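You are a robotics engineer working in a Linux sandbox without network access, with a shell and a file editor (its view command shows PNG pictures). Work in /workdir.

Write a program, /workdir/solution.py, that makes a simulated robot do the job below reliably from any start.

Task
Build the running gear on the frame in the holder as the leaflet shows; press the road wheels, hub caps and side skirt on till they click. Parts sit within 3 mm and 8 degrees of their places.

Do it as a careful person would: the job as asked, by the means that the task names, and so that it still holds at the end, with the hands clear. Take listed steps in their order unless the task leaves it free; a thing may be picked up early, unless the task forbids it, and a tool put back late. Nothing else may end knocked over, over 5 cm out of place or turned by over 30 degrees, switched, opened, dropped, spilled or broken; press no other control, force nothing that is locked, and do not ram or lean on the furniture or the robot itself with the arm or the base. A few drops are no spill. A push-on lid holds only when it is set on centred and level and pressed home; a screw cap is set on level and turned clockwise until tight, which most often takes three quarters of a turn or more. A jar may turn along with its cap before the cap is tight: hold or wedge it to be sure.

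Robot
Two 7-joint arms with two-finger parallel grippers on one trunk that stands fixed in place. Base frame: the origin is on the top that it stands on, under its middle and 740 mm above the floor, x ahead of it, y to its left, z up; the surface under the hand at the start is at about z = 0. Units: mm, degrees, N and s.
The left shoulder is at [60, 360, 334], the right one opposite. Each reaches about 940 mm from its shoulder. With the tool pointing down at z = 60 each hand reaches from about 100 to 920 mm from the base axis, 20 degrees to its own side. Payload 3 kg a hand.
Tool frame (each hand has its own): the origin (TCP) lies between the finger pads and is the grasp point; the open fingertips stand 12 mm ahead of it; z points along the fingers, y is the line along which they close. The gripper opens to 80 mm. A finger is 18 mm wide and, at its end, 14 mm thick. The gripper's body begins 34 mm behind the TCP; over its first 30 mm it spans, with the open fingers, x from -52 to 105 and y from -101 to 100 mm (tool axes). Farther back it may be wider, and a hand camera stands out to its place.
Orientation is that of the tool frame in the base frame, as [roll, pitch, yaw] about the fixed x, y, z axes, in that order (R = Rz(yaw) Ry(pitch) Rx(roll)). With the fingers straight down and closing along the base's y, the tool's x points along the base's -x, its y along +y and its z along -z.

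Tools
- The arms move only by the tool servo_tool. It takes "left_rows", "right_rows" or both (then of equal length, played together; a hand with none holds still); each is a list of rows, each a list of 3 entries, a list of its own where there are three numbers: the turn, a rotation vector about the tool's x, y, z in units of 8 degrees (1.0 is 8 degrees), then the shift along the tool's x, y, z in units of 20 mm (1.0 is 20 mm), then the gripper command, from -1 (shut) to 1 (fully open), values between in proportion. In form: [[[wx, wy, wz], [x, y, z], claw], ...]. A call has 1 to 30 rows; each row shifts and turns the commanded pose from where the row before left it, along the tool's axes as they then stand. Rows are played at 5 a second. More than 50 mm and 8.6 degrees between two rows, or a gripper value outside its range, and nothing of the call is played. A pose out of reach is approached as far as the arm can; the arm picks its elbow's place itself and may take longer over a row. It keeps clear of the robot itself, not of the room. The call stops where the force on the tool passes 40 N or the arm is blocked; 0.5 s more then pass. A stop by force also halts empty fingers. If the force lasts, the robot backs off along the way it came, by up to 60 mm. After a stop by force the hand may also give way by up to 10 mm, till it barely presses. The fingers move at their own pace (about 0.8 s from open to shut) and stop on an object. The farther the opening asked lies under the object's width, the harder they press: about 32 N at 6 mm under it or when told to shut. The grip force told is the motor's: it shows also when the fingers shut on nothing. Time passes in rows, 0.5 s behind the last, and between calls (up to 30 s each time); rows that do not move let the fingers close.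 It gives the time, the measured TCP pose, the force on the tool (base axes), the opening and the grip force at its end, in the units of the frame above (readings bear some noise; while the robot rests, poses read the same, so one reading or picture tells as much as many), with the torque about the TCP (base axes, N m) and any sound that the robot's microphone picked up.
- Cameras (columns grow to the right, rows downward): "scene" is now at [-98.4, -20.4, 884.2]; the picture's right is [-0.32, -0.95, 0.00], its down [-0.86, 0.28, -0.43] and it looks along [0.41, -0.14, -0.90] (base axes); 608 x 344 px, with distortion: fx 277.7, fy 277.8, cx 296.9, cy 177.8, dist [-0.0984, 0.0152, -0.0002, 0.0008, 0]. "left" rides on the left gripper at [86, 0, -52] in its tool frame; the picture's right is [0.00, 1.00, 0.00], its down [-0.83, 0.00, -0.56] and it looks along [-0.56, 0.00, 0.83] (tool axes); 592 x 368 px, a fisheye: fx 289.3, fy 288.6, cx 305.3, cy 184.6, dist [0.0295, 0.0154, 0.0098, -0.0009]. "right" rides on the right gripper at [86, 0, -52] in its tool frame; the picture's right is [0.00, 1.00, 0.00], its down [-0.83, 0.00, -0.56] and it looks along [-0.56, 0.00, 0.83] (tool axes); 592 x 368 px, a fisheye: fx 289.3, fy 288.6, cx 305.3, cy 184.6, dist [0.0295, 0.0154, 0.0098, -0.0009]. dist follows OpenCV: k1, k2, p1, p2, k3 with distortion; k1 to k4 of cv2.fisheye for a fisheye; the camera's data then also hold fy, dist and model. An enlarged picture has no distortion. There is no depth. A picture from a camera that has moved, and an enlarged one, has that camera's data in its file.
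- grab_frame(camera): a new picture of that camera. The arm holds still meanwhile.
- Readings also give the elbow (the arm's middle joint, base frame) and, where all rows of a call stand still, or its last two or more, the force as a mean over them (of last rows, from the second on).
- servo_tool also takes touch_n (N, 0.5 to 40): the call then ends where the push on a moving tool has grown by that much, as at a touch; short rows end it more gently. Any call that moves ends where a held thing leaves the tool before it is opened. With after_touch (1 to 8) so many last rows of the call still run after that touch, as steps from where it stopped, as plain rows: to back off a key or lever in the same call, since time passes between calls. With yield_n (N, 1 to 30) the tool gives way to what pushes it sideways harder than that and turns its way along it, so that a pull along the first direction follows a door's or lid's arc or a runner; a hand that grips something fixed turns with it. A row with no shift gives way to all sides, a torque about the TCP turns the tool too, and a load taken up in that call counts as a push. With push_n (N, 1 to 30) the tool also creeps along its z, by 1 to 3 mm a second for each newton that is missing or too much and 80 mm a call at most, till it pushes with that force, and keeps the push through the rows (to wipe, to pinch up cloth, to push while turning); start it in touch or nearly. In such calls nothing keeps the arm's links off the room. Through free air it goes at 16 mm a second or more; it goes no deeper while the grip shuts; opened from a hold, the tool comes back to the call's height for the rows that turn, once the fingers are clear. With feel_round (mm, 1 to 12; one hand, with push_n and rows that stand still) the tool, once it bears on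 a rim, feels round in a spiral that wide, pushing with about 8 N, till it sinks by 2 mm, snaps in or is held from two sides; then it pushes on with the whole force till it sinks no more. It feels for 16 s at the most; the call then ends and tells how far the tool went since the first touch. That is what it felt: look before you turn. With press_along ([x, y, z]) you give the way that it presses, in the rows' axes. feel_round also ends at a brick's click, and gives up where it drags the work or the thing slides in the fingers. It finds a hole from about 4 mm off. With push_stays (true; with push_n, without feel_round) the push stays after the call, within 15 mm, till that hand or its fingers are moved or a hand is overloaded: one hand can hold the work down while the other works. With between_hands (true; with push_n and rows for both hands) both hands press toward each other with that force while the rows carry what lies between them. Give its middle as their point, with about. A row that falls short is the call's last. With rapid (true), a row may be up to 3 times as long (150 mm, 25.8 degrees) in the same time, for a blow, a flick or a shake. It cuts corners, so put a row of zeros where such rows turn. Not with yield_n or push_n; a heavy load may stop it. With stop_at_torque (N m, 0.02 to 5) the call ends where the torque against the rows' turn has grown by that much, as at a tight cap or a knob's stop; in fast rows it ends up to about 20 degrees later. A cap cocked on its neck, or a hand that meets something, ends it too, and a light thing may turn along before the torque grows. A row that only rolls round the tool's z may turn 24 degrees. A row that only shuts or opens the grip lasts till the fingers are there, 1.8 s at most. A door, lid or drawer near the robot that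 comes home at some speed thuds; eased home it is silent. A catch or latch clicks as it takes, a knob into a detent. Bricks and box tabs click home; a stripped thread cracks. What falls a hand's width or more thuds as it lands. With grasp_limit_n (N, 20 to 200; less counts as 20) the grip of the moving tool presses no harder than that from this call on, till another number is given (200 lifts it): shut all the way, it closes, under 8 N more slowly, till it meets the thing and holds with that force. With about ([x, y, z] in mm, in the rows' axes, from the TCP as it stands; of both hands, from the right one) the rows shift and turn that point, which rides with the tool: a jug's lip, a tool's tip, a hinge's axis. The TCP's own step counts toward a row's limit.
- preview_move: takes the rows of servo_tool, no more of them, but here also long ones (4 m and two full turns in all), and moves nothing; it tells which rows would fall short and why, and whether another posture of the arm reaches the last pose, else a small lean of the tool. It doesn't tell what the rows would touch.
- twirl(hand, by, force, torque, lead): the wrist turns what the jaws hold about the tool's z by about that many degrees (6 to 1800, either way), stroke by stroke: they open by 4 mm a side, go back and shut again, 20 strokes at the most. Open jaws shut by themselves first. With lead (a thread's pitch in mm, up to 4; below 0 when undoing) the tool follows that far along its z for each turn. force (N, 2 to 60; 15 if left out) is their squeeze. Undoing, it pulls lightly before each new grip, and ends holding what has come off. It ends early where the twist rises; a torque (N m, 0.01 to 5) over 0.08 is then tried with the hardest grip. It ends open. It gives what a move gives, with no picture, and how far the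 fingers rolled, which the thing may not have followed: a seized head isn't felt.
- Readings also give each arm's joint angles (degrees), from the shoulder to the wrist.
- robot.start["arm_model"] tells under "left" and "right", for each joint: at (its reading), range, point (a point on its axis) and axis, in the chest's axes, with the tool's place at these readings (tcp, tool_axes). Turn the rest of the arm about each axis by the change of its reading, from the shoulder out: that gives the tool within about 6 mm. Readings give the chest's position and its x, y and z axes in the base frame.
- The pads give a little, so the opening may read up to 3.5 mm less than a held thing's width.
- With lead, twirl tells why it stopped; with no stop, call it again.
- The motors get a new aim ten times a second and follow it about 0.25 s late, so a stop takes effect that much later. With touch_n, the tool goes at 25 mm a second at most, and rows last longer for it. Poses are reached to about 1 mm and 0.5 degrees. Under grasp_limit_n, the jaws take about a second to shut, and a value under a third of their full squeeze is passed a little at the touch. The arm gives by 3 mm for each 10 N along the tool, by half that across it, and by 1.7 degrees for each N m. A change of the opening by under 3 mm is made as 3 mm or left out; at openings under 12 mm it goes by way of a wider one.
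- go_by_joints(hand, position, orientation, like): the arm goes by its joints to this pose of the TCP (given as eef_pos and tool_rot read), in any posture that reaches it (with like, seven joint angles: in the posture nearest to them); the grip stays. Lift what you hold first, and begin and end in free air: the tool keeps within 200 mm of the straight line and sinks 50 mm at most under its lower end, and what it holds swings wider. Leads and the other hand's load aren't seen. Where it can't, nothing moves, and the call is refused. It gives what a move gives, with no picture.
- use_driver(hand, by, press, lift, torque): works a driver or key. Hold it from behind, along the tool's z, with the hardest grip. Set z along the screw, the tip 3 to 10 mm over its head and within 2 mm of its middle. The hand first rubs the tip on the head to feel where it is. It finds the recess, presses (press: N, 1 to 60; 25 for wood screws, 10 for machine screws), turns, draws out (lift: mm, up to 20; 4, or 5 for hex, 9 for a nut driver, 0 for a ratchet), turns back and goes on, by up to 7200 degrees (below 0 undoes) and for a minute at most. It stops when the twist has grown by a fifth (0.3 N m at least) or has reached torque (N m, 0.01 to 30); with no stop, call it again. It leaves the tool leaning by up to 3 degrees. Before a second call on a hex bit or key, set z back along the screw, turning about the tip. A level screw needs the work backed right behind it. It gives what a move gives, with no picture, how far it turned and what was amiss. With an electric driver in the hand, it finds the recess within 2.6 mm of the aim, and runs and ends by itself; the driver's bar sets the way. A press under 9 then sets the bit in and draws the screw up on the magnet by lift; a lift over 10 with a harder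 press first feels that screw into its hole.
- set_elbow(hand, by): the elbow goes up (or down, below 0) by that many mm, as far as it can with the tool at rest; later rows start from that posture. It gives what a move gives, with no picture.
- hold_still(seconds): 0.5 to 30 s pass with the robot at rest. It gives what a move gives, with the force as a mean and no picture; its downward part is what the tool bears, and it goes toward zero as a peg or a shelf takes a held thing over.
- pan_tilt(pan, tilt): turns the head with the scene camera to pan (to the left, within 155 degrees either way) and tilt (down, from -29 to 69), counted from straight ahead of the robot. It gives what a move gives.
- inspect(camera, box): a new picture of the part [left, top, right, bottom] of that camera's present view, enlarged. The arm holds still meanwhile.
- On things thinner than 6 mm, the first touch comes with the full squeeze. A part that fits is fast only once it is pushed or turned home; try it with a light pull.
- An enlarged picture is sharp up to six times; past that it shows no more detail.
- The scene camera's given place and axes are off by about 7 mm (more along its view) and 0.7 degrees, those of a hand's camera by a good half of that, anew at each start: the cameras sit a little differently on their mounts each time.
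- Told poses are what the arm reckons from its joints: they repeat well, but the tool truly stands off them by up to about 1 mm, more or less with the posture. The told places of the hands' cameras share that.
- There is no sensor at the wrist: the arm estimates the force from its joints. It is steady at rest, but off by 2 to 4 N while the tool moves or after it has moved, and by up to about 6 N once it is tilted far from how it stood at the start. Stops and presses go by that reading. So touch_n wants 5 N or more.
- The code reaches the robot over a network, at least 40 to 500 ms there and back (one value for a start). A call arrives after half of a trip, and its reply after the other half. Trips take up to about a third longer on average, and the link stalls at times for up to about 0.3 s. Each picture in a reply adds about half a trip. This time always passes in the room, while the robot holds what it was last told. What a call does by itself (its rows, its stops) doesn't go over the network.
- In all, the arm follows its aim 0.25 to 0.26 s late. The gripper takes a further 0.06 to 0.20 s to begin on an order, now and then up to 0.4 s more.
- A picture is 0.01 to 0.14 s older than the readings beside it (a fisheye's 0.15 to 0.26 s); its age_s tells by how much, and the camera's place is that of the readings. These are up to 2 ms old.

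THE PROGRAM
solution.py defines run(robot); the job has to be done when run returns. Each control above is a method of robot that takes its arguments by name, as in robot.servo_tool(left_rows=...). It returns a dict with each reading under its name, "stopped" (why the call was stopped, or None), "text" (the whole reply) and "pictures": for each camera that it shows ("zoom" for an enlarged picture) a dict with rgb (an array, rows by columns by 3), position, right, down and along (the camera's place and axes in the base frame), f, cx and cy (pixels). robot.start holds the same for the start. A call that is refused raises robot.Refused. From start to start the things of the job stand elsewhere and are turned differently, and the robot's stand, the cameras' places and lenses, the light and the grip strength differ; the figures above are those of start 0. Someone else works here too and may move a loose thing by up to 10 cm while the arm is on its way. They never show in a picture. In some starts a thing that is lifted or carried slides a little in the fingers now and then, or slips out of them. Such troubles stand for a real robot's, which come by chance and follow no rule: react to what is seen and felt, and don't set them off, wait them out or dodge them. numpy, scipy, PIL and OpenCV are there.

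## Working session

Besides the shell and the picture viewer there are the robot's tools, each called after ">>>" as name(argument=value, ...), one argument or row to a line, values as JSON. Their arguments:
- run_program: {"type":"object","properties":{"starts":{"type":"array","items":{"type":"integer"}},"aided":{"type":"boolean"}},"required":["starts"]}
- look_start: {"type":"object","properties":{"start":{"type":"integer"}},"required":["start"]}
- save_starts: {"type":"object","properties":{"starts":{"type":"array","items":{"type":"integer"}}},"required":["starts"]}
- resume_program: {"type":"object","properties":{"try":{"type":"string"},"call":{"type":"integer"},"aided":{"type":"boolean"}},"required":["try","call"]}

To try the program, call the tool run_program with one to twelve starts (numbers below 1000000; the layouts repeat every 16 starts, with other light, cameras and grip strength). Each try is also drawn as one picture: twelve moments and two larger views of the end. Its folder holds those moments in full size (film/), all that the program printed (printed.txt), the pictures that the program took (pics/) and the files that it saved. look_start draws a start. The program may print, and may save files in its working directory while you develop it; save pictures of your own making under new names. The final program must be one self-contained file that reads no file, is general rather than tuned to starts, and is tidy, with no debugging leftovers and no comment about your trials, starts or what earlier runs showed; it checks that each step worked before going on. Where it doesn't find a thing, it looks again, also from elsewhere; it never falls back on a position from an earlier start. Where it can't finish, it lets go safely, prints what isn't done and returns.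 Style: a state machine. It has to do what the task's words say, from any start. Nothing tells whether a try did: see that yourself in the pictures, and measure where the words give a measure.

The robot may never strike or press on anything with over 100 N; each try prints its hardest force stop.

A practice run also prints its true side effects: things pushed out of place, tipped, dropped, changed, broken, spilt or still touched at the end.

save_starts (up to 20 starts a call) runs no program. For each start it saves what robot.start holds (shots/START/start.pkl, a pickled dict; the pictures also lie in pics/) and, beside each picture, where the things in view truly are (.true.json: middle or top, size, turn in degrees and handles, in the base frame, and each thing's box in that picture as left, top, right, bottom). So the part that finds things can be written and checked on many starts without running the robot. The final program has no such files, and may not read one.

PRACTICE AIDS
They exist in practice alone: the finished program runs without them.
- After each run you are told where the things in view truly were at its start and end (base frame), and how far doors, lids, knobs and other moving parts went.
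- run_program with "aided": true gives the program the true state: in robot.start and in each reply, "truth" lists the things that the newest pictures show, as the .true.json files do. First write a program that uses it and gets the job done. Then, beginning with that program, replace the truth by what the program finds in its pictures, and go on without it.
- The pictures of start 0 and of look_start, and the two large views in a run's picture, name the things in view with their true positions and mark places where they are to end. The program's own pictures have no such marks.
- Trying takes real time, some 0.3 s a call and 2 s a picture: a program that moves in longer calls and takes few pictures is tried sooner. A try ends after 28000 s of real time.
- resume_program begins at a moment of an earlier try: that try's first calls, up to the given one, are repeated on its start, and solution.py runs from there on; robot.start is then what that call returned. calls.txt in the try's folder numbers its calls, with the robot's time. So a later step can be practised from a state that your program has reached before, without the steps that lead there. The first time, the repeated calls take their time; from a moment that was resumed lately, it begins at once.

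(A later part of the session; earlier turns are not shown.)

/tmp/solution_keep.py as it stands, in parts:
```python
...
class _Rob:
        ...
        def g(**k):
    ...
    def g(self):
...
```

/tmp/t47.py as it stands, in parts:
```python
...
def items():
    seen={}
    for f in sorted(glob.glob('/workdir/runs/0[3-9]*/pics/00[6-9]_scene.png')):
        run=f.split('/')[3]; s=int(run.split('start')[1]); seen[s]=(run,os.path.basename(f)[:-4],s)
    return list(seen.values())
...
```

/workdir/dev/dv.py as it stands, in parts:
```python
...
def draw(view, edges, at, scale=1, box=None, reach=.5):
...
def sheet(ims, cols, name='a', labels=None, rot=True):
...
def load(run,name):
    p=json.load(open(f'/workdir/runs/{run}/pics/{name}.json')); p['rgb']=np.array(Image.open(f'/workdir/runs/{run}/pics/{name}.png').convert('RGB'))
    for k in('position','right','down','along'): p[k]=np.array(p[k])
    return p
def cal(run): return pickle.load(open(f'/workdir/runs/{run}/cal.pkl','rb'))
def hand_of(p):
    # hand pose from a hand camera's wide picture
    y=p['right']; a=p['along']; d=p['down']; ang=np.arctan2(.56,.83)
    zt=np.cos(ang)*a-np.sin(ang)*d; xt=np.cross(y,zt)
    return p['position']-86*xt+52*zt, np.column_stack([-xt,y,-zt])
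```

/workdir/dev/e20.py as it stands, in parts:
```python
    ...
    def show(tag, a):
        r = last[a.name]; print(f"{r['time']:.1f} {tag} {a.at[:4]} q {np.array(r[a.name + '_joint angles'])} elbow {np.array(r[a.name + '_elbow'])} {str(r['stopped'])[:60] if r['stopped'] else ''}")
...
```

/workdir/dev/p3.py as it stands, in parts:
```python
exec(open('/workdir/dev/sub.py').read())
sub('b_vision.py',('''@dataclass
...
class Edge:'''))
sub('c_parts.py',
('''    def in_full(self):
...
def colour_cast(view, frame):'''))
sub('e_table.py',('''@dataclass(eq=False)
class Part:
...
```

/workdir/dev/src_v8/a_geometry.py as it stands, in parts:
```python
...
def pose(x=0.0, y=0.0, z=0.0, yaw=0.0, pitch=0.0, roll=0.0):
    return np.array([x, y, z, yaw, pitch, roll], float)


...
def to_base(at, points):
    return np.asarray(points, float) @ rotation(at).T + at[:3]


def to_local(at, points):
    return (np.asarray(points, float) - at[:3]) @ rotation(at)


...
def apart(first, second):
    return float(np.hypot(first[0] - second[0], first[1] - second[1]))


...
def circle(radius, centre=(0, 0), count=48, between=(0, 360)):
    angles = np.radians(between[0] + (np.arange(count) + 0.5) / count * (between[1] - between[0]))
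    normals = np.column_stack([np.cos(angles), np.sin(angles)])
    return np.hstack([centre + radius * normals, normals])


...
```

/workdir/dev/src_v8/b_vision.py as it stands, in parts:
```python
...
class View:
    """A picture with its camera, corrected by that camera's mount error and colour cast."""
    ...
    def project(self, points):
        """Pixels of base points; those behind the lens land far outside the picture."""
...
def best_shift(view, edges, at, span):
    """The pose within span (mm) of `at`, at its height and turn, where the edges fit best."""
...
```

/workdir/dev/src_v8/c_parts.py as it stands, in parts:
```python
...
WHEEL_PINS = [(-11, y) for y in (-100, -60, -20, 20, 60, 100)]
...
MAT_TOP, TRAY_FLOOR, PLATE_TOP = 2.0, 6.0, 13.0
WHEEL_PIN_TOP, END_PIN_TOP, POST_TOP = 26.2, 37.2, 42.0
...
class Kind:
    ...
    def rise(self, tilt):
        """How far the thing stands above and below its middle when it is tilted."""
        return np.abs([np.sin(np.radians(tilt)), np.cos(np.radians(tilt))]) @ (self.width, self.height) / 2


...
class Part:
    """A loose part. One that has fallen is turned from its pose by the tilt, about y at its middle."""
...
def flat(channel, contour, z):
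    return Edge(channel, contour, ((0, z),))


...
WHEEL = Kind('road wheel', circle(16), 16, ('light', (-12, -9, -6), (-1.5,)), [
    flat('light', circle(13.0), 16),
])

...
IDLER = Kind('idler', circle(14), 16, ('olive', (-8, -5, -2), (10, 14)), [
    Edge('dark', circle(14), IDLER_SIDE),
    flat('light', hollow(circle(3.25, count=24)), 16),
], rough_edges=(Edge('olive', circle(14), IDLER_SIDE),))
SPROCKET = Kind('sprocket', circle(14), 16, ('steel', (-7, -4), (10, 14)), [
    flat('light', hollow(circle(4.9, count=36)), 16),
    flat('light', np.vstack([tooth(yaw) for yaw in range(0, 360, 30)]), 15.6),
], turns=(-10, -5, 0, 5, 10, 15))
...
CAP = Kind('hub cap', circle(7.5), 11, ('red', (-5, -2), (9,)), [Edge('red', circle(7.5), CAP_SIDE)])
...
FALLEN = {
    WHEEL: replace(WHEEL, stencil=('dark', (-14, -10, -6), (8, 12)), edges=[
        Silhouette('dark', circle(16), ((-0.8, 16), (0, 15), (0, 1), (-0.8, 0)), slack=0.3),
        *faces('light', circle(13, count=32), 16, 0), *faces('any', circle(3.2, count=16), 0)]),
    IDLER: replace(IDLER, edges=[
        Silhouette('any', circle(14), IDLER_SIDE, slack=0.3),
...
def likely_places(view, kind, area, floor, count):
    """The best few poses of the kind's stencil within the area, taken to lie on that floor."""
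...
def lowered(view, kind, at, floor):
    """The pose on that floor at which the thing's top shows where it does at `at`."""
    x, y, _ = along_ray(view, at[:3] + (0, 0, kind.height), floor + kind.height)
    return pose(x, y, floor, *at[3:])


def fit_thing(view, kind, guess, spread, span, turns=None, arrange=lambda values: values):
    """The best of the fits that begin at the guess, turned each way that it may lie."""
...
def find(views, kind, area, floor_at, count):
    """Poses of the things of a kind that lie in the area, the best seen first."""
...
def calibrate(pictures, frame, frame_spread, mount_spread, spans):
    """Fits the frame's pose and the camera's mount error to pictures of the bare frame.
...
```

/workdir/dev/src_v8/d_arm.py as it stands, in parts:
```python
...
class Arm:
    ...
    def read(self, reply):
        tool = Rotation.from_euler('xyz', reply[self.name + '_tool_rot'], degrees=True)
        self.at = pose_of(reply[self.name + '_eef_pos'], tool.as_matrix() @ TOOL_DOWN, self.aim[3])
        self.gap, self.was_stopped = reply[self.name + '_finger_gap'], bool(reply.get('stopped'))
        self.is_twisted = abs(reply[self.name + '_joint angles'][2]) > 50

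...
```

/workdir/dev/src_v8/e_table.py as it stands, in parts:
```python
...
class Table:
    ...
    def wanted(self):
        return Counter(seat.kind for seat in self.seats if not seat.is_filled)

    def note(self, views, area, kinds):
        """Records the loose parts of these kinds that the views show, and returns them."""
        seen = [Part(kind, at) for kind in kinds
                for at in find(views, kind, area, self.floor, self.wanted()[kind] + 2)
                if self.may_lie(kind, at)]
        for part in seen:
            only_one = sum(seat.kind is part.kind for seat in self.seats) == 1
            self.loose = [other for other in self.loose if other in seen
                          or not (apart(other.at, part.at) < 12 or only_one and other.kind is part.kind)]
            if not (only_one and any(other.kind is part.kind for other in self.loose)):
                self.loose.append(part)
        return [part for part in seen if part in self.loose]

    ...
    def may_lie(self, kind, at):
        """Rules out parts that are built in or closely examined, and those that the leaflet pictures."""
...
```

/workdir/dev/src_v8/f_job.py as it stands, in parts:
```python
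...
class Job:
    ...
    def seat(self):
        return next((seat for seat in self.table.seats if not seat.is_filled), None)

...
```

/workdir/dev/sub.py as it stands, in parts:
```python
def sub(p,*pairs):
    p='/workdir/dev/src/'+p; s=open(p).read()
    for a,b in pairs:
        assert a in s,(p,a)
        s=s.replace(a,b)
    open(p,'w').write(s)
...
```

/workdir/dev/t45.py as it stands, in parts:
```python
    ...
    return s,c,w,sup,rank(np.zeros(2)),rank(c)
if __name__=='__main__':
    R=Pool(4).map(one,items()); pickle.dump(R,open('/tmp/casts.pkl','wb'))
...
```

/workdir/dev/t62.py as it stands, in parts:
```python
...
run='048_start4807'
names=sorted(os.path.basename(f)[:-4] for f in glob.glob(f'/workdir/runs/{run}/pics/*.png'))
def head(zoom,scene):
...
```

View /workdir/pics/a.png

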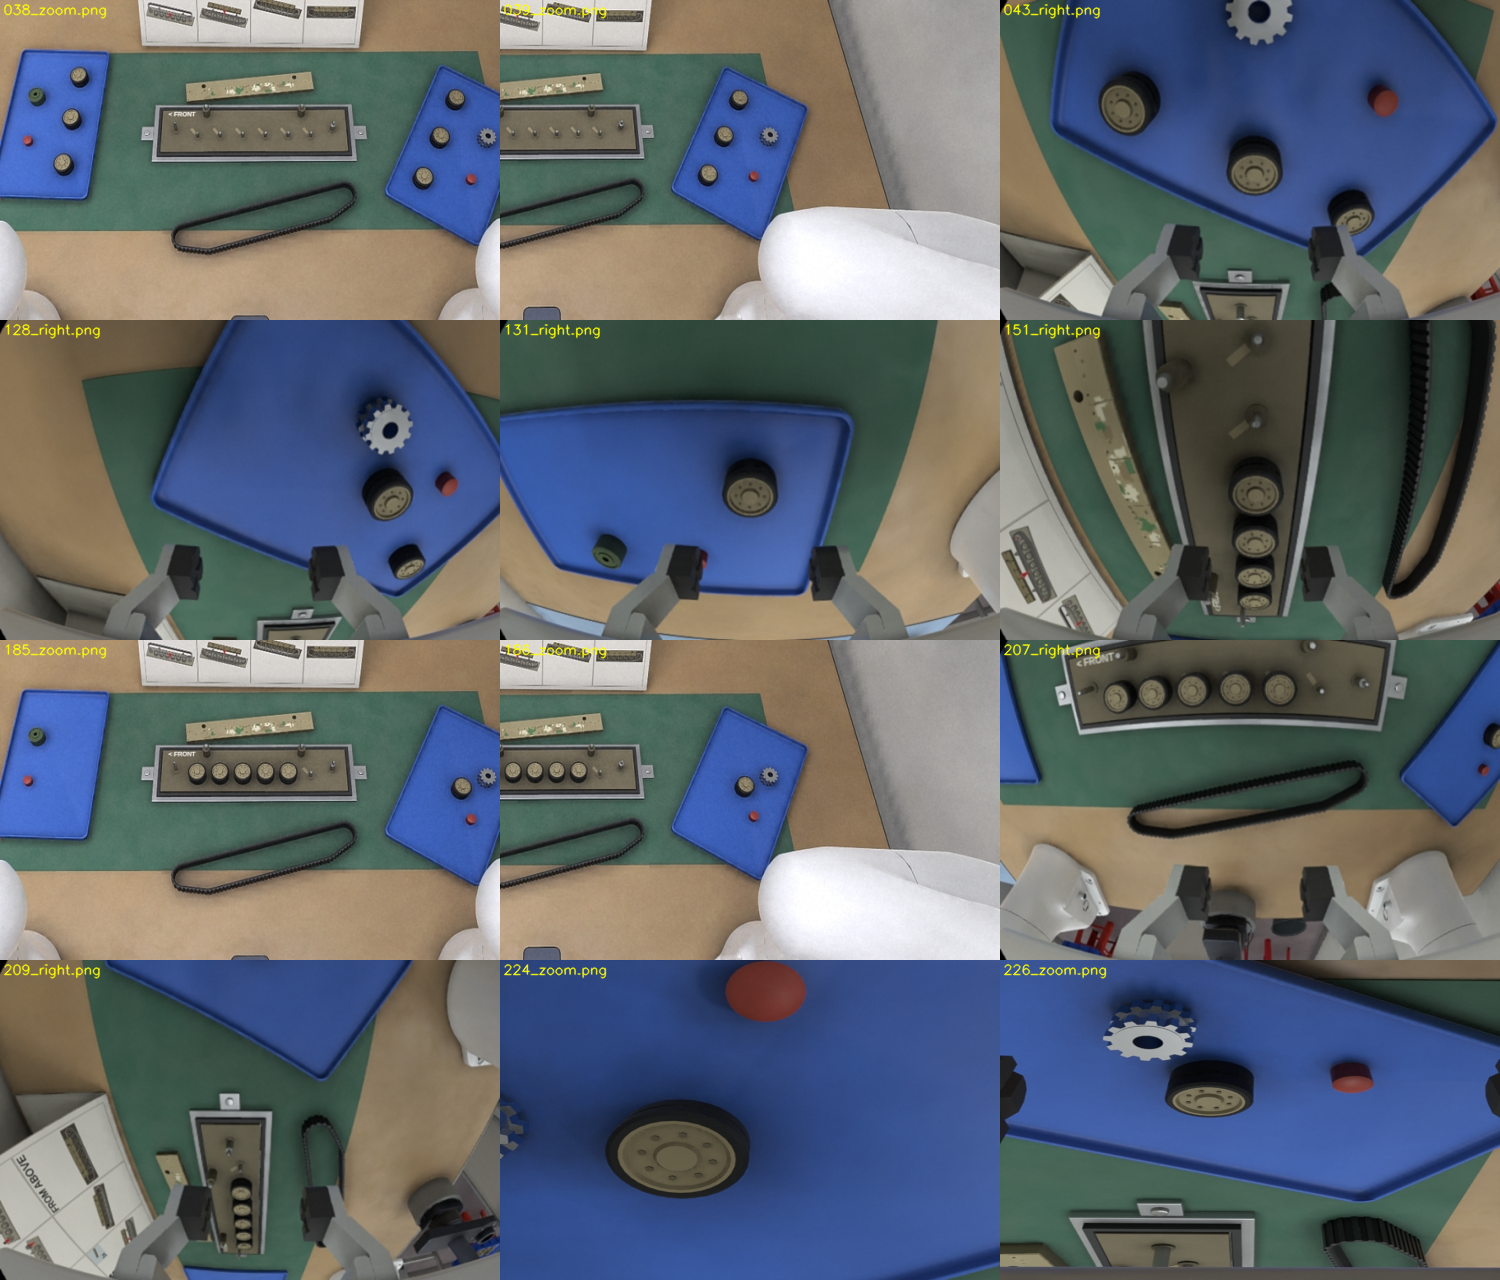

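```bash
cd /workdir && ls runs/057_start12805/pics | grep png | tr '\n' ' '; cat > /tmp/t50.py <<'E'
exec(open('/workdir/dev/dv.py').read())
r='057_start12805'
names=[os.path.basename(f)[:-4] for f in sorted(glob.glob(f'/workdir/runs/{r}/pics/*.png'))]
fr,mount,cast,w=calibrate([load(r,n) for n in names[8:11]],pose(380,-10),(30,30,.5,3,0,0),(5,5,8,.5,.5,.5),[8]); print(fr,mount,cast,w)
_,hm,hc,_=calibrate([load(r,names[4])],fr,np.zeros(6),(5,5,8,.7,.7,.7),[10,20])
pickle.dump((fr,mount,cast,hm,hc),open('/tmp/c50.pkl','wb'))
for n in [names[i] for i in (23,31,32,41,42,43,44)]:
    v=View(load(r,n),*((hm,hc) if 'zoom' in n else (mount,cast)))
    print(n)
    for pl in likely_places(v,WHEEL,(100,700,-650,300),MAT_TOP,9):
        fl=13 if abs(pl[1]+10)<165 and abs(pl[0]-380)<37 else 6
        f=fit_thing(v,WHEEL,lowered(v,WHEEL,pl,fl),(20,20,.2,6,0,0),5)
        print('   ',pl[:2],f[0][:3],round(f[1],2),round(f[2],2))
E
python3 /tmp/t50.py
```

```text
000_left.png 000_right.png 000_scene.png 007_scene.png 008_zoom.png 011_left.png 016_left.png 019_left.png 025_right.png 030_right.png 033_right.png 037_zoom.png 038_zoom.png 039_zoom.png 043_right.png 052_zoom.png 068_right.png 074_left.png 082_zoom.png 098_left.png 102_left.png 111_zoom.png 122_left.png 128_right.png 131_right.png 140_zoom.png 151_right.png 157_left.png 166_zoom.png 181_left.png 184_zoom.png 185_zoom.png 186_zoom.png 189_left.png 191_left.png 193_left.png 196_left.png 198_left.png 200_left.png 205_right.png 207_right.png 209_right.png 212_right.png 214_right.png 216_right.png 219_zoom.png 220_zoom.png 221_zoom.png 224_zoom.png 226_zoom.png 228_zoom.png 240_zoom.png 250_right.png 253_right.png 261_zoom.png 269_right.png 274_left.png 283_zoom.png 297_left.png 300_left.png 312_zoom.png 322_left.png 325_left.png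 335_zoom.png 345_left.png 348_left.png 356_left.png 373_zoom.png 374_zoom.png 375_zoom.png 376_zoom.png 379_right.png 392_right.png 399_right.png 417_zoom.png 418_zoom.png [379.4   -9.55  -0.    -0.09   0.     0.  ] [ 0.43  3.35 -1.69  0.32 -0.31 -0.05] [-0.   -0.05] 0.9218680769037864
128_right
    [ 346.  -372.5] [ 348.81 -376.2     6.06] 0.71 1.0
    [ 293.5 -296. ] [ 299.38 -301.66    5.98] 0.54 1.0
    [ 385.  -213.5] [ 385.75 -221.8     5.97] 0.33 1.0
    [ 353.5 -407. ] [ 360.1  -411.05    6.  ] 0.27 1.0
    [ 287.5 -326. ] [ 288.06 -331.06    6.  ] 0.12 1.0
    [ 551.5 -156.5] [ 542.24 -171.12    5.98] 0.51 0.85
    [ 323.5 -294.5] [ 328.19 -294.31    6.  ] 0.13 1.0
    [ 412. -212.] [ 417.65 -211.2     5.99] 0.38 1.0
    [ 290.5 -267.5] [ 298.09 -278.55    6.01] 0.39 1.0
185_zoom
    [371.5  50.5] [370.1   50.68  13.02] 1.0 1.0
    [373.  91.] [370.2   90.81  13.01] 1.0 1.0
    [373. -71.] [369.69 -69.68  13.01] 1.0 1.0
    [371.5  10. ] [369.94  10.57  13.01] 1.0 1.0
    [373.  -30.5] [369.76 -29.63  13.01] 1.0 1.0
    [ 344.5 -372.5] [ 344.92 -372.09    6.  ] 1.0 1.0
    [203.5 107.5] [200.64 106.77   6.  ] 0.6 1.0
    [350.5  -9.5] [343.16  -9.49  13.  ] 0.38 1.0
    [352.  70.] [341.56  69.54  13.  ] 0.31 1.0
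186_zoom
    [371.5 -29. ] [369.95 -29.77  13.  ] 1.0 1.0
    [371.5  50.5] [370.15  50.67  13.01] 1.0 1.0
    [373.  -69.5] [369.75 -69.7   13.01] 1.0 1.0
    [373.  10.] [370.03  10.53  13.01] 1.0 1.0
    [ 344.5 -372.5] [ 345.07 -372.16    6.01] 1.0 1.0
    [350.5  -9.5] [341.78  -9.22  13.  ] 0.36 1.0
    [350.5  31. ] [345.05  31.18  12.99] 0.38 1.0
    [352. -50.] [347.87 -53.23  13.  ] 0.32 1.0
    [631.  -99.5] [629.12 -98.71   6.  ] 0.56 0.71
209_right
    [370.  -18.5] [369.18 -26.95  13.03] 0.94 1.0
    [370.  -60.5] [369.04 -67.29  13.06] 0.79 1.0
    [370.  25.] [369.35  13.77  13.04] 1.0 1.0
    [370.  67.] [369.46  53.89  13.03] 1.0 1.0
    [ 377.5 -209. ] [ 375.37 -207.52    6.  ] 0.31 1.0
    [229. -59.] [232.88 -60.91   6.  ] 0.33 1.0
    [370. 109.] [370.04  92.    12.97] 0.96 1.0
    [ 274.  -171.5] [ 272.1  -170.67    6.01] 0.41 1.0
    [202.  107.5] [201.48  96.69   6.  ] 0.25 1.0
212_right
    [367. -23.] [368.46 -28.17  13.09] 1.0 1.0
    [367.  19.] [368.59  11.84  13.09] 0.85 1.0
    [367.  73.] [368.74  52.07  13.07] 1.0 1.0
    [ 382.  -204.5] [ 382.69 -203.58    5.99] 0.23 1.0
    [367.  -63.5] [368.37 -68.32  13.11] 0.96 1.0
    [ 347.5 -371. ] [ 345.79 -372.34    6.08] 0.99 1.0
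    [367.  101.5] [368.8   91.52  13.  ] 1.0 0.35
    [ 277. -167.] [ 278.14 -165.37    6.  ] 0.39 1.0
    [215.5  86.5] [221.37  78.83   6.01] 0.65 1.0
214_right
    [ 346. -374.] [ 348.33 -375.63    5.99] 0.42 1.0
    [ 298.  -180.5] [ 300.74 -192.59    5.99] 0.23 1.0
    [367. -50.] [369.1  -65.23  13.01] 1.0 1.0
    [ 382.  -216.5] [ 382.98 -221.23    5.97] 0.42 1.0
    [368.5   4. ] [369.08 -25.14  13.01] 1.0 1.0
    [368.5  44.5] [369.48  14.93  13.  ] 1.0 1.0
    [368.5  82. ] [369.91  55.36  12.99] 1.0 1.0
    [ 364.  -420.5] [ 362.69 -420.35    5.99] 0.62 1.0
    [392.5 -81.5] [ 391.87 -111.99   13.01] 0.47 1.0
216_right
    [ 347.5 -372.5] [ 349.75 -374.19    5.98] 0.46 1.0
    [364.  -45.5] [368.15 -66.9   13.05] 0.9 1.0
    [ 386.5 -213.5] [ 388.84 -215.14    5.97] 0.38 1.0
    [361. -14.] [368.12 -27.52  13.01] 0.84 0.67
    [ 277. -167.] [ 278.88 -167.91    6.01] 0.53 1.0
    [220.  76.] [227.24  64.78   5.99] 0.6 1.0
    [ 145. -353.] [ 148.6  -358.97    6.  ] 0.44 1.0
    [229.  110.5] [237.5  103.82   6.  ] 0.67 0.56
    [ 481. -122.] [ 479.64 -122.96    6.  ] 0.31 1.0
```

```bash
cd /workdir && cat > /tmp/t51.py <<'E'
exec(open('/workdir/dev/dv.py').read())
r='057_start12805'
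fr,mount,cast,hm,hc=pickle.load(open('/tmp/c50.pkl','rb'))
ims=[]
for n in ('128_right','214_right','216_right'):
    v=View(load(r,n),mount,cast)
    t=pose(345,-372.1,6)
    f=fit_thing(v,WHEEL,t,(20,20,.2,6,0,0),5); g=fit_thing(v,WHEEL,t,(20,20,.2,6,0,0),0)
    print(n,f,g,best_shift(v,WHEEL.edges,t,5), v.origin)
    ims+= [draw(v,WHEEL.edges,f[0],5,400),draw(v,WHEEL.edges,g[0],5,400)]
sheet(ims[::2]+ims[1::2],3,rot=False)
E
python3 /tmp/t51.py
```

```text
128_right (array([ 348.82, -376.16,    6.05,    0.  ,    0.  ,    0.  ]), np.float32(0.7083333), 1.0) (array([ 346.02, -372.9 ,    6.08,    0.  ,    0.  ,    0.  ]), np.float32(0.781442), 1.0) [ 349.  -376.1    6.     0.     0.     0. ] [ 432.67 -462.38  130.48]
214_right (array([ 348.38, -375.6 ,    5.99,    0.  ,    0.  ,    0.  ]), np.float32(0.4375), 1.0) (array([ 346.11, -372.93,    6.03,    0.  ,    0.  ,    0.  ]), np.float32(0.7486287), 1.0) [ 348.  -375.6    6.     0.     0.     0. ] [ 438.59 -513.78  255.78]
216_right (array([ 349.72, -374.23,    5.98,    0.  ,    0.  ,    0.  ]), np.float32(0.45833334), 1.0) (array([ 346.5 , -372.63,    6.03,    0.  ,    0.  ,    0.  ]), np.float32(0.7077399), 1.0) [ 349.5 -374.1    6.     0.     0.     0. ] [ 523.07 -429.52  255.58]
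```

View /workdir/pics/a.png

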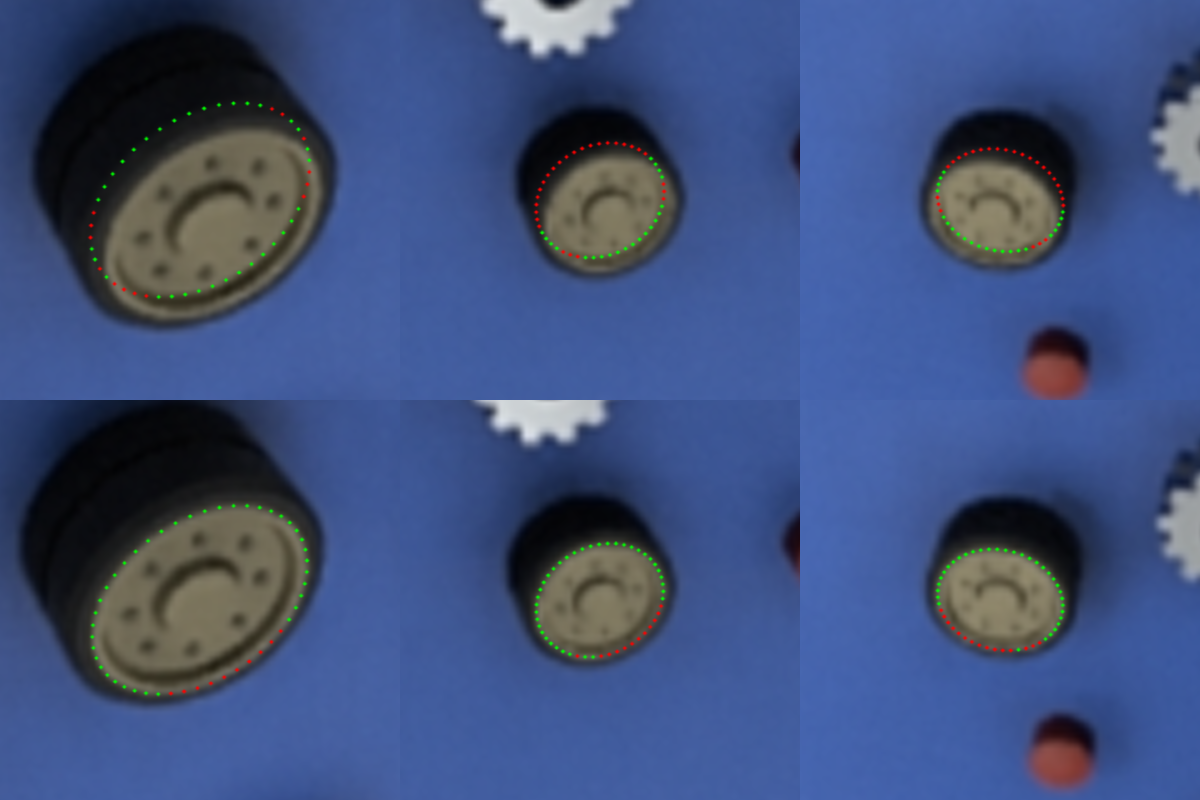

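```bash
cd /workdir && python3 -c "
import pickle;c=pickle.load(open('runs/052_start8000/cal.pkl','rb'));print(type(c), c if not isinstance(c,dict) else {k:v for k,v in c.items()})" | cut -c1-600; cat > /tmp/t52.py <<'E'
exec(open('/workdir/dev/dv.py').read())
from multiprocessing import Pool
cv2.setNumThreads(1)
def one(run):
    c=cal(run); out=[]
    for f in sorted(glob.glob(f'/workdir/runs/{run}/pics/*.png'))[14:44]:
        n=os.path.basename(f)[:-4]; arm=n.split('_')[1]
        if arm not in('left','right'): continue
        p=load(run,n); fr,mount,cast=c[arm][:3]
        v=View(p,mount,cast); h,_=hand_of(p)
        if abs(h[1]-fr[1])<170: continue
        area=np.repeat(h[:2],2)+130*np.array([-1,1,-1,1])
        for kind in (WHEEL,IDLER,SPROCKET,CAP):
            for pl in likely_places(v,kind,area,MAT_TOP,8 if kind is WHEEL else 3):
                g=lowered(v,kind,pl,6)
                fs=[fit_thing(v,kind,g,(20,20,.2,6,0,0),s) for s in (5,0)]
                if max(f[1] for f in fs)>.6: out.append((run,n,kind.name,fs))
    return out
if __name__=='__main__':
    runs=[r.split('/')[3] for r in sorted(glob.glob('/workdir/runs/04[89]*/cal.pkl'))][:20]
    R=sum(Pool(4).map(one,runs,1),[]); pickle.dump(R,open('/tmp/spans.pkl','wb')); print(len(R))
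E
timeout 500 python3 /tmp/t52.py
```

```text
<class 'dict'> {'left': (array([ 3.79781803e+02, -1.10342031e+02, -2.25513240e-02,  1.00406543e-04,
        0.00000000e+00,  0.00000000e+00]), array([ 0.38079858,  1.3090171 ,  0.94204031, -0.30580066, -0.20548422,
       -0.13659475]), array([-0.00503566, -0.04300028])), 'right': (array([ 3.80318822e+02, -1.11195872e+02,  6.17822541e-02,  1.25306447e-02,
        0.00000000e+00,  0.00000000e+00]), array([ 1.01078124, -1.24331233, 16.96575003, -0.21637873, -0.19218561,
       -0.10112539]), array([-0.04970682, -0.00241521])), 'scene': (array([ 3.80050313e+02, -1.10768952e+02,  1.96154650e-02,  6.31552562e-03,
        0.00000000e+00,  0.00000000e+00]), array([-2.41139014, -0.18749037, -9.51265961, -0.42293615,  0.68652217,
       -0.61373738]), array([-0.03552556, -0.00192226]))}
572
```

```bash
cd /workdir && cat > /tmp/t53.py <<'E'
exec(open('/workdir/dev/dv.py').read())
R=pickle.load(open('/tmp/spans.pkl','rb'))
K={k.name:k for k in (WHEEL,IDLER,SPROCKET,CAP)}
cnt=Counter(); show=[]
for run,n,k,(a,b) in R:
    oa,ob=a[1]>.72 and a[2]>.4,b[1]>.72 and b[2]>.4; d=apart(a[0],b[0])
    key=(k,'5' if oa else '-','0' if ob else '-','diff' if d>1 else 'same', 'new wins' if b[1]>a[1] and d>1 else '')
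    cnt[key]+=1
    if ob and b[1]>a[1] and (d>1 or not oa): show.append((run,n,k,a,b))
for k in sorted(cnt): print(k,cnt[k])
ims=[];lab=[]
for run,n,k,a,b in show[:20]:
    c=cal(run)[n.split('_')[1]]; v=View(load(run,n),c[1],c[2])
    for f in (a,b): ims.append(draw(v,K[k].edges,f[0],2,180)); lab.append(f'{f[1]:.2f} {k}')
if ims: sheet(ims,8,labels=lab,rot=False)
E
python3 /tmp/t53.py
```

```text
('hub cap', '-', '-', 'diff', '') 6
('hub cap', '-', '-', 'same', '') 6
('hub cap', '5', '-', 'diff', '') 22
('hub cap', '5', '-', 'same', '') 4
('hub cap', '5', '0', 'same', '') 172
('idler', '5', '-', 'diff', '') 5
('idler', '5', '0', 'same', '') 72
('road wheel', '-', '-', 'diff', '') 1
('road wheel', '-', '-', 'same', '') 6
('road wheel', '-', '0', 'same', '') 2
('road wheel', '5', '-', 'diff', '') 183
('road wheel', '5', '0', 'diff', '') 5
('road wheel', '5', '0', 'same', '') 13
('sprocket', '-', '-', 'same', '') 1
('sprocket', '5', '0', 'same', '') 74
```

View /workdir/pics/a.png

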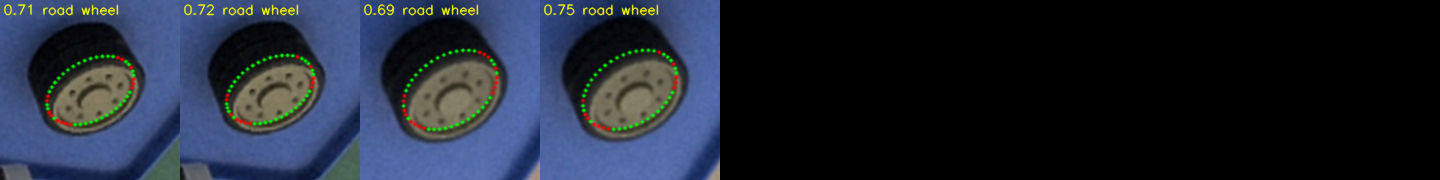

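```bash
cd /workdir && cat > /tmp/t54.py <<'E'
exec(open('/workdir/dev/dv.py').read())
from multiprocessing import Pool
cv2.setNumThreads(1)
W2=replace(WHEEL,edges=[flat('light',circle(13.0),16),flat('tan',circle(13.0),16)])
def one(run):
    c=cal(run); out=[]
    for f in sorted(glob.glob(f'/workdir/runs/{run}/pics/*.png'))[11:36]:
        n=os.path.basename(f)[:-4]; arm=n.split('_')[1]; p=load(run,n)
        if arm=='zoom':
            if p['position'][2]<700: continue
            arm='scene'
        if arm not in c: continue
        fr,mount,cast=c[arm][:3]
        v=View(p,mount,cast)
        if arm=='scene': area=(70,600,-650,600); where='head'
        else:
            h,_=hand_of(p); area=np.repeat(h[:2],2)+130*np.array([-1,1,-1,1]); where='frame' if abs(h[1]-fr[1])<170 else 'tray'
        for pl in likely_places(v,WHEEL,area,MAT_TOP,8):
            g=lowered(v,WHEEL,pl,15 if (np.abs(to_local(fr,pl[:3])[:2])<(37,165)).all() else 6)
            fs=[fit_thing(v,k,g,(20,20,.2,6,0,0),5) for k in (WHEEL,W2)]
            if max(f[1] for f in fs)>.55 and fs[0][2]>.4: out.append((run,n,arm,where,fs))
    return out
if __name__=='__main__':
    runs=[r.split('/')[3] for r in sorted(glob.glob('/workdir/runs/0[45][289]*/cal.pkl'))]
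    R=sum(Pool(4).map(one,runs,1),[]); pickle.dump(R,open('/tmp/tan.pkl','wb')); print(len(runs),len(R))
    cnt=Counter(); show=[]
    for run,n,arm,w,(a,b) in R:
        oa,ob=a[1]>.72,b[1]>.72; d=apart(a[0],b[0])
        cnt[(w,'old' if oa else '-','new' if ob else '-','diff' if d>.5 else 'same')]+=1
        if oa!=ob or oa and d>.5: show.append((run,n,arm,w,a,b))
    for k in sorted(cnt): print(k,cnt[k])
    ims=[];lab=[]
    for run,n,arm,w,a,b in show[::max(1,len(show)//24)][:24]:
        c=cal(run)[arm]; v=View(load(run,n),c[1],c[2])
        for f in (a,b): ims.append(draw(v,WHEEL.edges,f[0],2,150)); lab.append(f'{f[1]:.2f} {w}')
    if ims: sheet(ims,8,labels=lab,rot=False)
E
time timeout 560 python3 /tmp/t54.py
```

```text
32 1435
('frame', '-', '-', 'diff') 2
('frame', '-', '-', 'same') 15
('frame', '-', 'new', 'diff') 23
('frame', 'old', '-', 'diff') 1
('frame', 'old', '-', 'same') 7
('frame', 'old', 'new', 'diff') 1
('frame', 'old', 'new', 'same') 472
('head', '-', '-', 'diff') 2
('head', '-', '-', 'same') 141
('head', 'old', '-', 'same') 5
('head', 'old', 'new', 'diff') 2
('head', 'old', 'new', 'same') 424
('tray', '-', '-', 'diff') 4
('tray', '-', '-', 'same') 2
('tray', '-', 'new', 'diff') 13
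('tray', 'old', 'new', 'same') 321
real	2m37.599s
user	4m27.592s
sys	0m6.421s
```

View /workdir/pics/a.png

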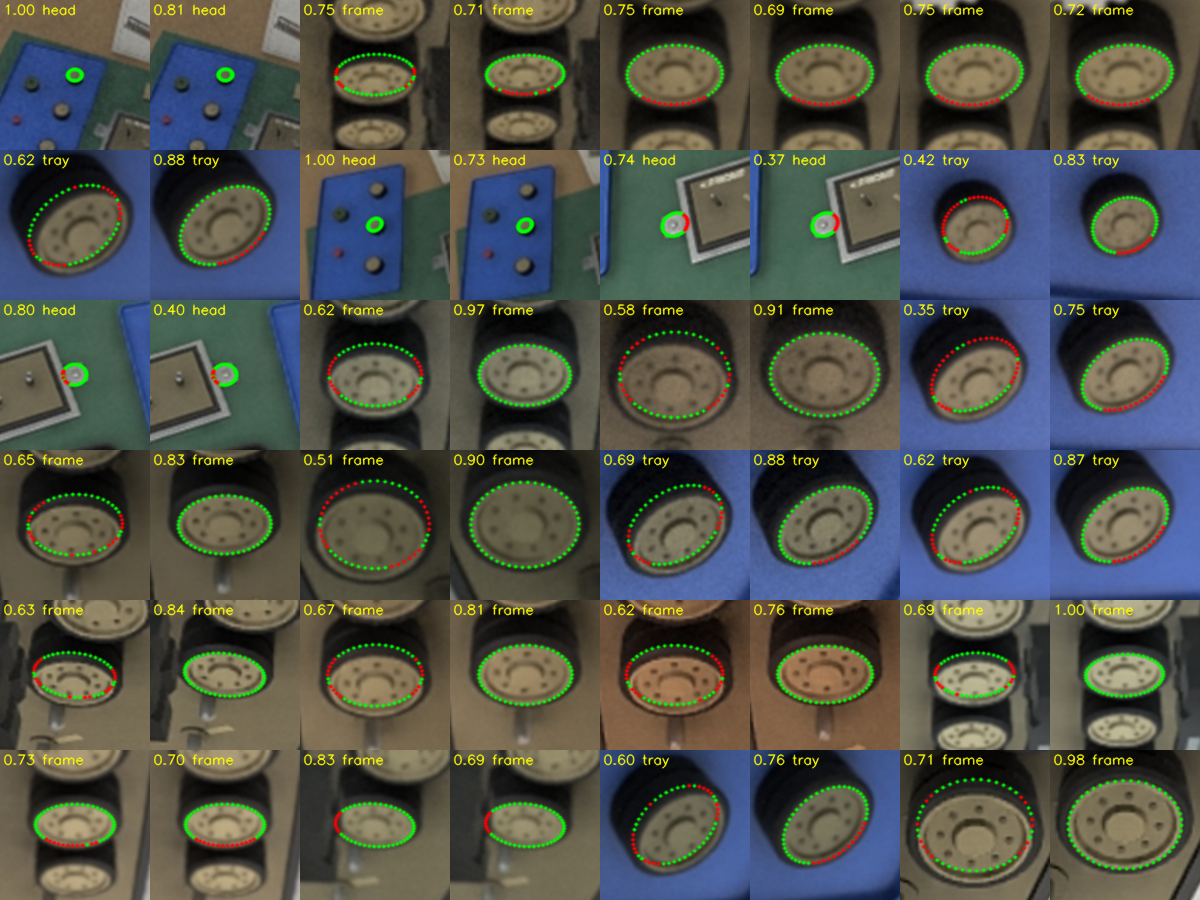

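```bash
cd /workdir && cat > /tmp/t55.py <<'E'
exec(open('/workdir/dev/dv.py').read())
from multiprocessing import Pool
cv2.setNumThreads(1)
R=pickle.load(open('/tmp/tan.pkl','rb'))
for w in ('tray','head','frame'):
    s=np.array([(a[1],b[1]) for run,n,arm,ww,(a,b) in R if ww==w and a[1]>.9 and apart(a[0],b[0])<.5])
    print(w,len(s),np.percentile(s[:,1],(0,1,5,25,50)))
W2=replace(WHEEL,edges=[flat('light',circle(13.0),16),flat('tan',circle(13.0),16)])
def one(run):
    c=cal(run); out=[]; arm=None; k=0
    for f in sorted(glob.glob(f'/workdir/runs/{run}/pics/*.png'))[14:36]:
        n=os.path.basename(f)[:-4]; a=n.split('_')[1]; p=load(run,n)
        if a!='zoom': arm=a; wide=p; continue
        if p['position'][2]>700 or arm not in c or k>=6: continue
        k+=1
        fr,mount,cast=c[arm][:3]; v=View(p,mount,cast)
        # the held wheel lies about 14.5 under the TCP; find the TCP from the nearest wheel pin
        pins=to_base(fr,[(*q,WHEEL_PIN_TOP+10) for q in WHEEL_PINS])
        px=v.project(pins); q=pins[np.argmin(np.linalg.norm(px-v.size/2,axis=1))]
        fs=[max((fit_thing(v,kk,pose(*q),(5,5,1.5,0,0,0),s) for s in (3,10)),key=lambda f:f[1]) for kk in (WHEEL,W2)]
        out.append((run,n,fs[0][1],fs[1][1],np.linalg.norm((fs[0][0]-fs[1][0])[:3])))
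    return out
if __name__=='__main__':
    runs=[r.split('/')[3] for r in sorted(glob.glob('/workdir/runs/04[189]*/cal.pkl'))]
    H=sum(Pool(4).map(one,runs,1),[]); A=np.array([h[2:] for h in H]); print(len(H),np.percentile(A,(0,2,10,50,90,100),axis=0))
    for h in sorted(H,key=lambda h:h[3])[:8]: print(h)
    for h in sorted(H,key=lambda h:-h[4])[:5]: print(h)
E
time timeout 560 python3 /tmp/t55.py
```

```text
tray 301 [0.94 0.96 0.97 1.   1.  ]
head 422 [0.76 0.89 0.97 1.   1.  ]
frame 435 [0.78 0.82 0.85 0.95 0.99]
211 [[ 0.    0.    0.  ]
 [ 0.19  0.1   0.  ]
 [ 0.22  0.12  0.  ]
 [ 0.33  0.23  0.68]
 [ 1.    1.   10.78]
 [ 1.    1.   18.72]]
('048_start4807', '156_zoom', 0.0, 0.0, np.float64(0.0))
('041_start2407', '163_zoom', np.float32(0.39519706), np.float32(0.08420247), np.float64(12.702033062222418))
('049_start6400', '051_zoom', np.float32(0.1875), np.float32(0.08674482), np.float64(0.2761941067195737))
('041_start2423', '052_zoom', np.float32(0.24034947), np.float32(0.089674175), np.float64(18.71582354890029))
('048_start4805', '175_zoom', np.float32(0.18945879), np.float32(0.09743143), np.float64(0.20912662457560616))
('048_start4804', '052_zoom', np.float32(0.21726279), np.float32(0.098953106), np.float64(2.963727020878053))
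('049_start6405', '176_zoom', np.float32(0.18198554), np.float32(0.10087495), np.float64(5.770472857779113))
('041_start2423', '164_zoom', np.float32(0.19368102), np.float32(0.10173202), np.float64(3.095047092407097))
('041_start2423', '052_zoom', np.float32(0.24034947), np.float32(0.089674175), np.float64(18.71582354890029))
('049_start6405', '148_zoom', np.float32(0.23522), np.float32(0.2685782), np.float64(18.04690338444277))
('041_start1613', '112_zoom', np.float32(0.2893469), np.float32(0.24830882), np.float64(17.847352105890973))
('041_start1612', '202_zoom', np.float32(0.25994918), np.float32(0.20138498), np.float64(17.74632395988992))
('041_start1612', '052_zoom', np.float32(0.22916667), np.float32(0.11090493), np.float64(17.16688415888345))
real	0m30.979s
user	0m48.830s
sys	0m2.014s
```

```bash
cd /workdir && python3 - <<'E'
s=open('/tmp/t55.py').read()
s=s.replace("px=v.project(pins); q=pins[np.argmin(np.linalg.norm(px-v.size/2,axis=1))]","tcp=p['position']+100.5*p['along']; q=pins[np.argmin(np.linalg.norm((pins-tcp)[:,:2],axis=1))]\n        if apart(q,tcp)>8: continue")
open('/tmp/t55.py','w').write(s)
E
timeout 560 python3 /tmp/t55.py
```

```text
tray 301 [0.94 0.96 0.97 1.   1.  ]
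head 422 [0.76 0.89 0.97 1.   1.  ]
frame 435 [0.78 0.82 0.85 0.95 0.99]Traceback (most recent call last):
  File "/tmp/t55.py", line 26, in <module>
    H=sum(Pool(4).map(one,runs,1),[]); A=np.array([h[2:] for h in H]); print(len(H),np.percentile(A,(0,2,10,50,90,100),axis=0))
                                                                                    ~~~~~~~~~~~~~^^^^^^^^^^^^^^^^^^^^^^^^^^^^^
    return _quantile_unchecked(
        a, q, axis, out, overwrite_input, method, keepdims, weights)
    return _ureduce(a,
                    func=_quantile_ureduce_func,
    ...<5 lines>...
                    overwrite_input=overwrite_input,
                    method=method)
    r = func(a, **kwargs)
    result = _quantile(arr,
                       quantiles=q,
    ...<2 lines>...
                       out=out,
                       weights=wgt)
    slices_having_nans = np.isnan(arr[-1, ...])
                                  ~~~^^^^^^^^^
IndexError: index -1 is out of bounds for axis 0 with size 0
```

```bash
cd /workdir && sed -i "s/tcp=p\['position'\]+100.5\*p\['along'\]/tcp=hand_of(p)[0]/" /tmp/t55.py && timeout 560 python3 /tmp/t55.py 2>&1 | tail -22
```

```text
tray 301 [0.94 0.96 0.97 1.   1.  ]
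head 422 [0.76 0.89 0.97 1.   1.  ]
frame 435 [0.78 0.82 0.85 0.95 0.99]
210 [[ 0.79  0.92  0.  ]
 [ 1.    0.95  0.  ]
 [ 1.    0.98  0.  ]
 [ 1.    1.    0.  ]
 [ 1.    1.    0.01]
 [ 1.    1.   15.33]]
('048_start4804', '119_zoom', np.float32(1.0), np.float32(0.91828704), np.float64(0.003250276521788702))
('048_start4805', '116_zoom', np.float32(1.0), np.float32(0.9406764), np.float64(0.0022678156049015506))
('049_start4812', '116_zoom', np.float32(1.0), np.float32(0.951689), np.float64(0.005945008111565177))
('041_start2412', '125_zoom', np.float32(1.0), np.float32(0.95170975), np.float64(0.014860304910381119))
('048_start4811', '111_zoom', np.float32(1.0), np.float32(0.952463), np.float64(0.005897001391425367))
('041_start2400', '105_zoom', np.float32(1.0), np.float32(0.9549672), np.float64(0.001046698395160976))
('048_start4800', '111_zoom', np.float32(1.0), np.float32(0.9593541), np.float64(0.004477824617111466))
('049_start6402', '107_zoom', np.float32(1.0), np.float32(0.96026945), np.float64(0.006943878309962852))
('049_start4807', '168_zoom', np.float32(0.7922724), np.float32(1.0), np.float64(15.328467773321309))
('049_start6401', '111_zoom', np.float32(1.0), np.float32(0.96951836), np.float64(0.01996029645878655))
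('048_start4802', '103_zoom', np.float32(1.0), np.float32(0.9847924), np.float64(0.018671837977771298))
('048_start4804', '177_zoom', np.float32(1.0), np.float32(0.98000556), np.float64(0.017510740346628858))
('041_start1614', '114_zoom', np.float32(1.0), np.float32(0.9613715), np.float64(0.017133445646022552))
```

```bash
cd /workdir && cat > /tmp/e2.py <<'E'
exec(open('/workdir/dev/sub.py').read())
sub('c_parts.py',
("""    flat('light', circle(13.0), 16),
])""","""    flat('light', circle(13.0), 16), flat('tan', circle(13.0), 16),
])"""))
sub('e_table.py',
("""        seen = [Part(kind, at) for kind in kinds
                for at in find(views, kind, area, self.floor, self.wanted()[kind] + 2)
                if self.may_lie(kind, at)]
        for part in seen:
            only_one = sum(seat.kind is part.kind for seat in self.seats) == 1
""","""        in_kit = Counter(seat.kind for seat in self.seats)
        seen = [Part(kind, at) for kind in kinds
                for at in find(views, kind, area, self.floor, in_kit[kind] + 2) if self.may_lie(kind, at)]
        for part in seen:
            only_one = in_kit[part.kind] == 1
"""))
E
python3 /tmp/e2.py; grep -n "wanted" dev/src/*.py; cat > /tmp/t56.py <<'E'
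exec(open('/workdir/dev/dv.py').read())
R=pickle.load(open('/tmp/fits.pkl','rb')); K={k.name:k for k in FALLEN}
for e in R:
    kind=K[e['kind']]; t=np.array(e['truth']['centre'])-(0,0,kind.height/2); place=e['place']
    wheels=[to_base(e['frame'],(*q,15)) for q in WHEEL_PINS]
    def worth(fit):
        (_, _, z, _, tilt, roll), support, in_view = fit
        lowest = z + kind.height / 2 - kind.rise(tilt)
        return (support - 0.4) * in_view - max(0, place[2] - 3 - lowest) / 200
    def d(f): return min(np.linalg.norm(f[0][:3]-w) for w in wheels)
    a=max(e['fits'],key=worth); b=max([f for f in e['fits'] if d(f)>12] or [a],key=worth)
    if kind is WHEEL: continue
    print(e['run'][4:],e['i'],e['kind'],'| old %.2f err %4.0f dw %4.1f | excl %.2f err %4.0f dw %4.1f'%(a[1],np.linalg.norm(a[0][:3]-t),d(a),b[1],np.linalg.norm(b[0][:3]-t),d(b)))
E
python3 /tmp/t56.py
```

```text
dev/src/e_table.py:97:    def wanted(self):
dev/src/f_job.py:143:        kinds = [kind for kind in self.table.wanted() if kind.is_round or kind is self.seat.kind]
dev/src/f_job.py:268:        table.note(views, table.area(), table.wanted())
start53 0 sprocket | old 0.75 err  469 dw  2.7 | excl 0.42 err  463 dw 19.8
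start53 1 sprocket | old 0.67 err  551 dw  4.9 | excl 0.51 err  550 dw 13.3
start53 2 sprocket | old 0.74 err  494 dw  1.9 | excl 0.48 err  490 dw 22.2
start53 4 sprocket | old 0.73 err  466 dw  4.2 | excl 0.56 err  463 dw 17.4
start53 5 sprocket | old 0.64 err  582 dw  5.0 | excl 0.57 err  551 dw 12.6
start53 6 sprocket | old 0.64 err  495 dw  2.1 | excl 0.51 err  487 dw 12.3
start53 8 sprocket | old 0.63 err  468 dw  1.5 | excl 0.53 err  458 dw 19.6
start53 9 sprocket | old 0.71 err  520 dw  6.1 | excl 0.58 err  522 dw 12.7
start53 10 sprocket | old 0.66 err  551 dw  5.3 | excl 0.55 err  551 dw 12.6
start49 8 sprocket | old 0.62 err  320 dw  5.7 | excl 0.45 err  331 dw 12.8
start49 9 sprocket | old 0.66 err  505 dw  4.2 | excl 0.46 err  491 dw 24.8
start49 10 sprocket | old 0.69 err  431 dw  3.9 | excl 0.41 err  430 dw 13.1
start47 19 sprocket | old 0.76 err    2 dw 89.2 | excl 0.76 err    2 dw 89.2
start47 28 hub cap | old 0.88 err    2 dw 25.5 | excl 0.88 err    2 dw 25.5
start52 9 sprocket | old 0.64 err  292 dw  4.8 | excl 0.60 err  291 dw 12.5
start52 10 sprocket | old 0.70 err  482 dw  4.2 | excl 0.55 err  465 dw 18.0
start60 0 sprocket | old 0.80 err    1 dw 43.4 | excl 0.80 err    1 dw 43.4
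start8018 0 sprocket | old 0.66 err  307 dw  5.8 | excl 0.55 err  304 dw 14.0
start8018 1 sprocket | old 0.64 err  493 dw  4.5 | excl 0.60 err  492 dw 12.4
start8018 2 sprocket | old 0.61 err  415 dw  1.0 | excl 0.50 err  415 dw 14.0
start8020 5 hub cap | old 0.94 err    2 dw 23.7 | excl 0.94 err    2 dw 23.7
start8024 0 sprocket | old 0.69 err   30 dw  5.7 | excl 0.58 err    7 dw 29.3
start8024 1 sprocket | old 0.66 err  211 dw  3.1 | excl 0.53 err  212 dw 12.3
start8024 2 sprocket | old 0.68 err   32 dw  3.9 | excl 0.49 err   42 dw 13.3
start8024 4 sprocket | old 0.64 err   31 dw  5.6 | excl 0.60 err   25 dw 28.7
start8024 5 sprocket | old 0.73 err   32 dw  3.6 | excl 0.61 err   34 dw 12.3
start8024 6 sprocket | old 0.67 err  212 dw  3.4 | excl 0.56 err  212 dw 15.6
start8024 8 sprocket | old 0.70 err   31 dw  4.9 | excl 0.60 err   25 dw 29.1
start8024 9 sprocket | old 0.69 err  210 dw  2.6 | excl 0.49 err  212 dw 15.3
start8024 10 sprocket | old 0.68 err   31 dw  6.8 | excl 0.46 err   42 dw 25.8
start8024 11 sprocket | old 0.68 err   33 dw  5.1 | excl 0.61 err    6 dw 28.6
start8024 12 sprocket | old 0.68 err  211 dw  3.2 | excl 0.54 err  212 dw 15.9
start8024 13 sprocket | old 0.65 err   58 dw  2.7 | excl 0.50 err   75 dw 16.7
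start8025 0 sprocket | old 0.82 err    1 dw 40.9 | excl 0.82 err    1 dw 40.9
start8025 1 sprocket | old 0.81 err    1 dw 41.2 | excl 0.81 err    1 dw 41.2
start8025 2 sprocket | old 0.83 err    2 dw 41.4 | excl 0.83 err    2 dw 41.4
start8025 3 sprocket | old 0.74 err   39 dw  4.6 | excl 0.61 err   43 dw 13.5
start8025 4 sprocket | old 0.64 err  240 dw  1.7 | excl 0.54 err  226 dw 24.5
start8025 5 sprocket | old 0.64 err  200 dw  1.1 | excl 0.53 err  187 dw 12.6
start8029 6 hub cap | old 0.83 err    1 dw 24.4 | excl 0.83 err    1 dw 24.4
```

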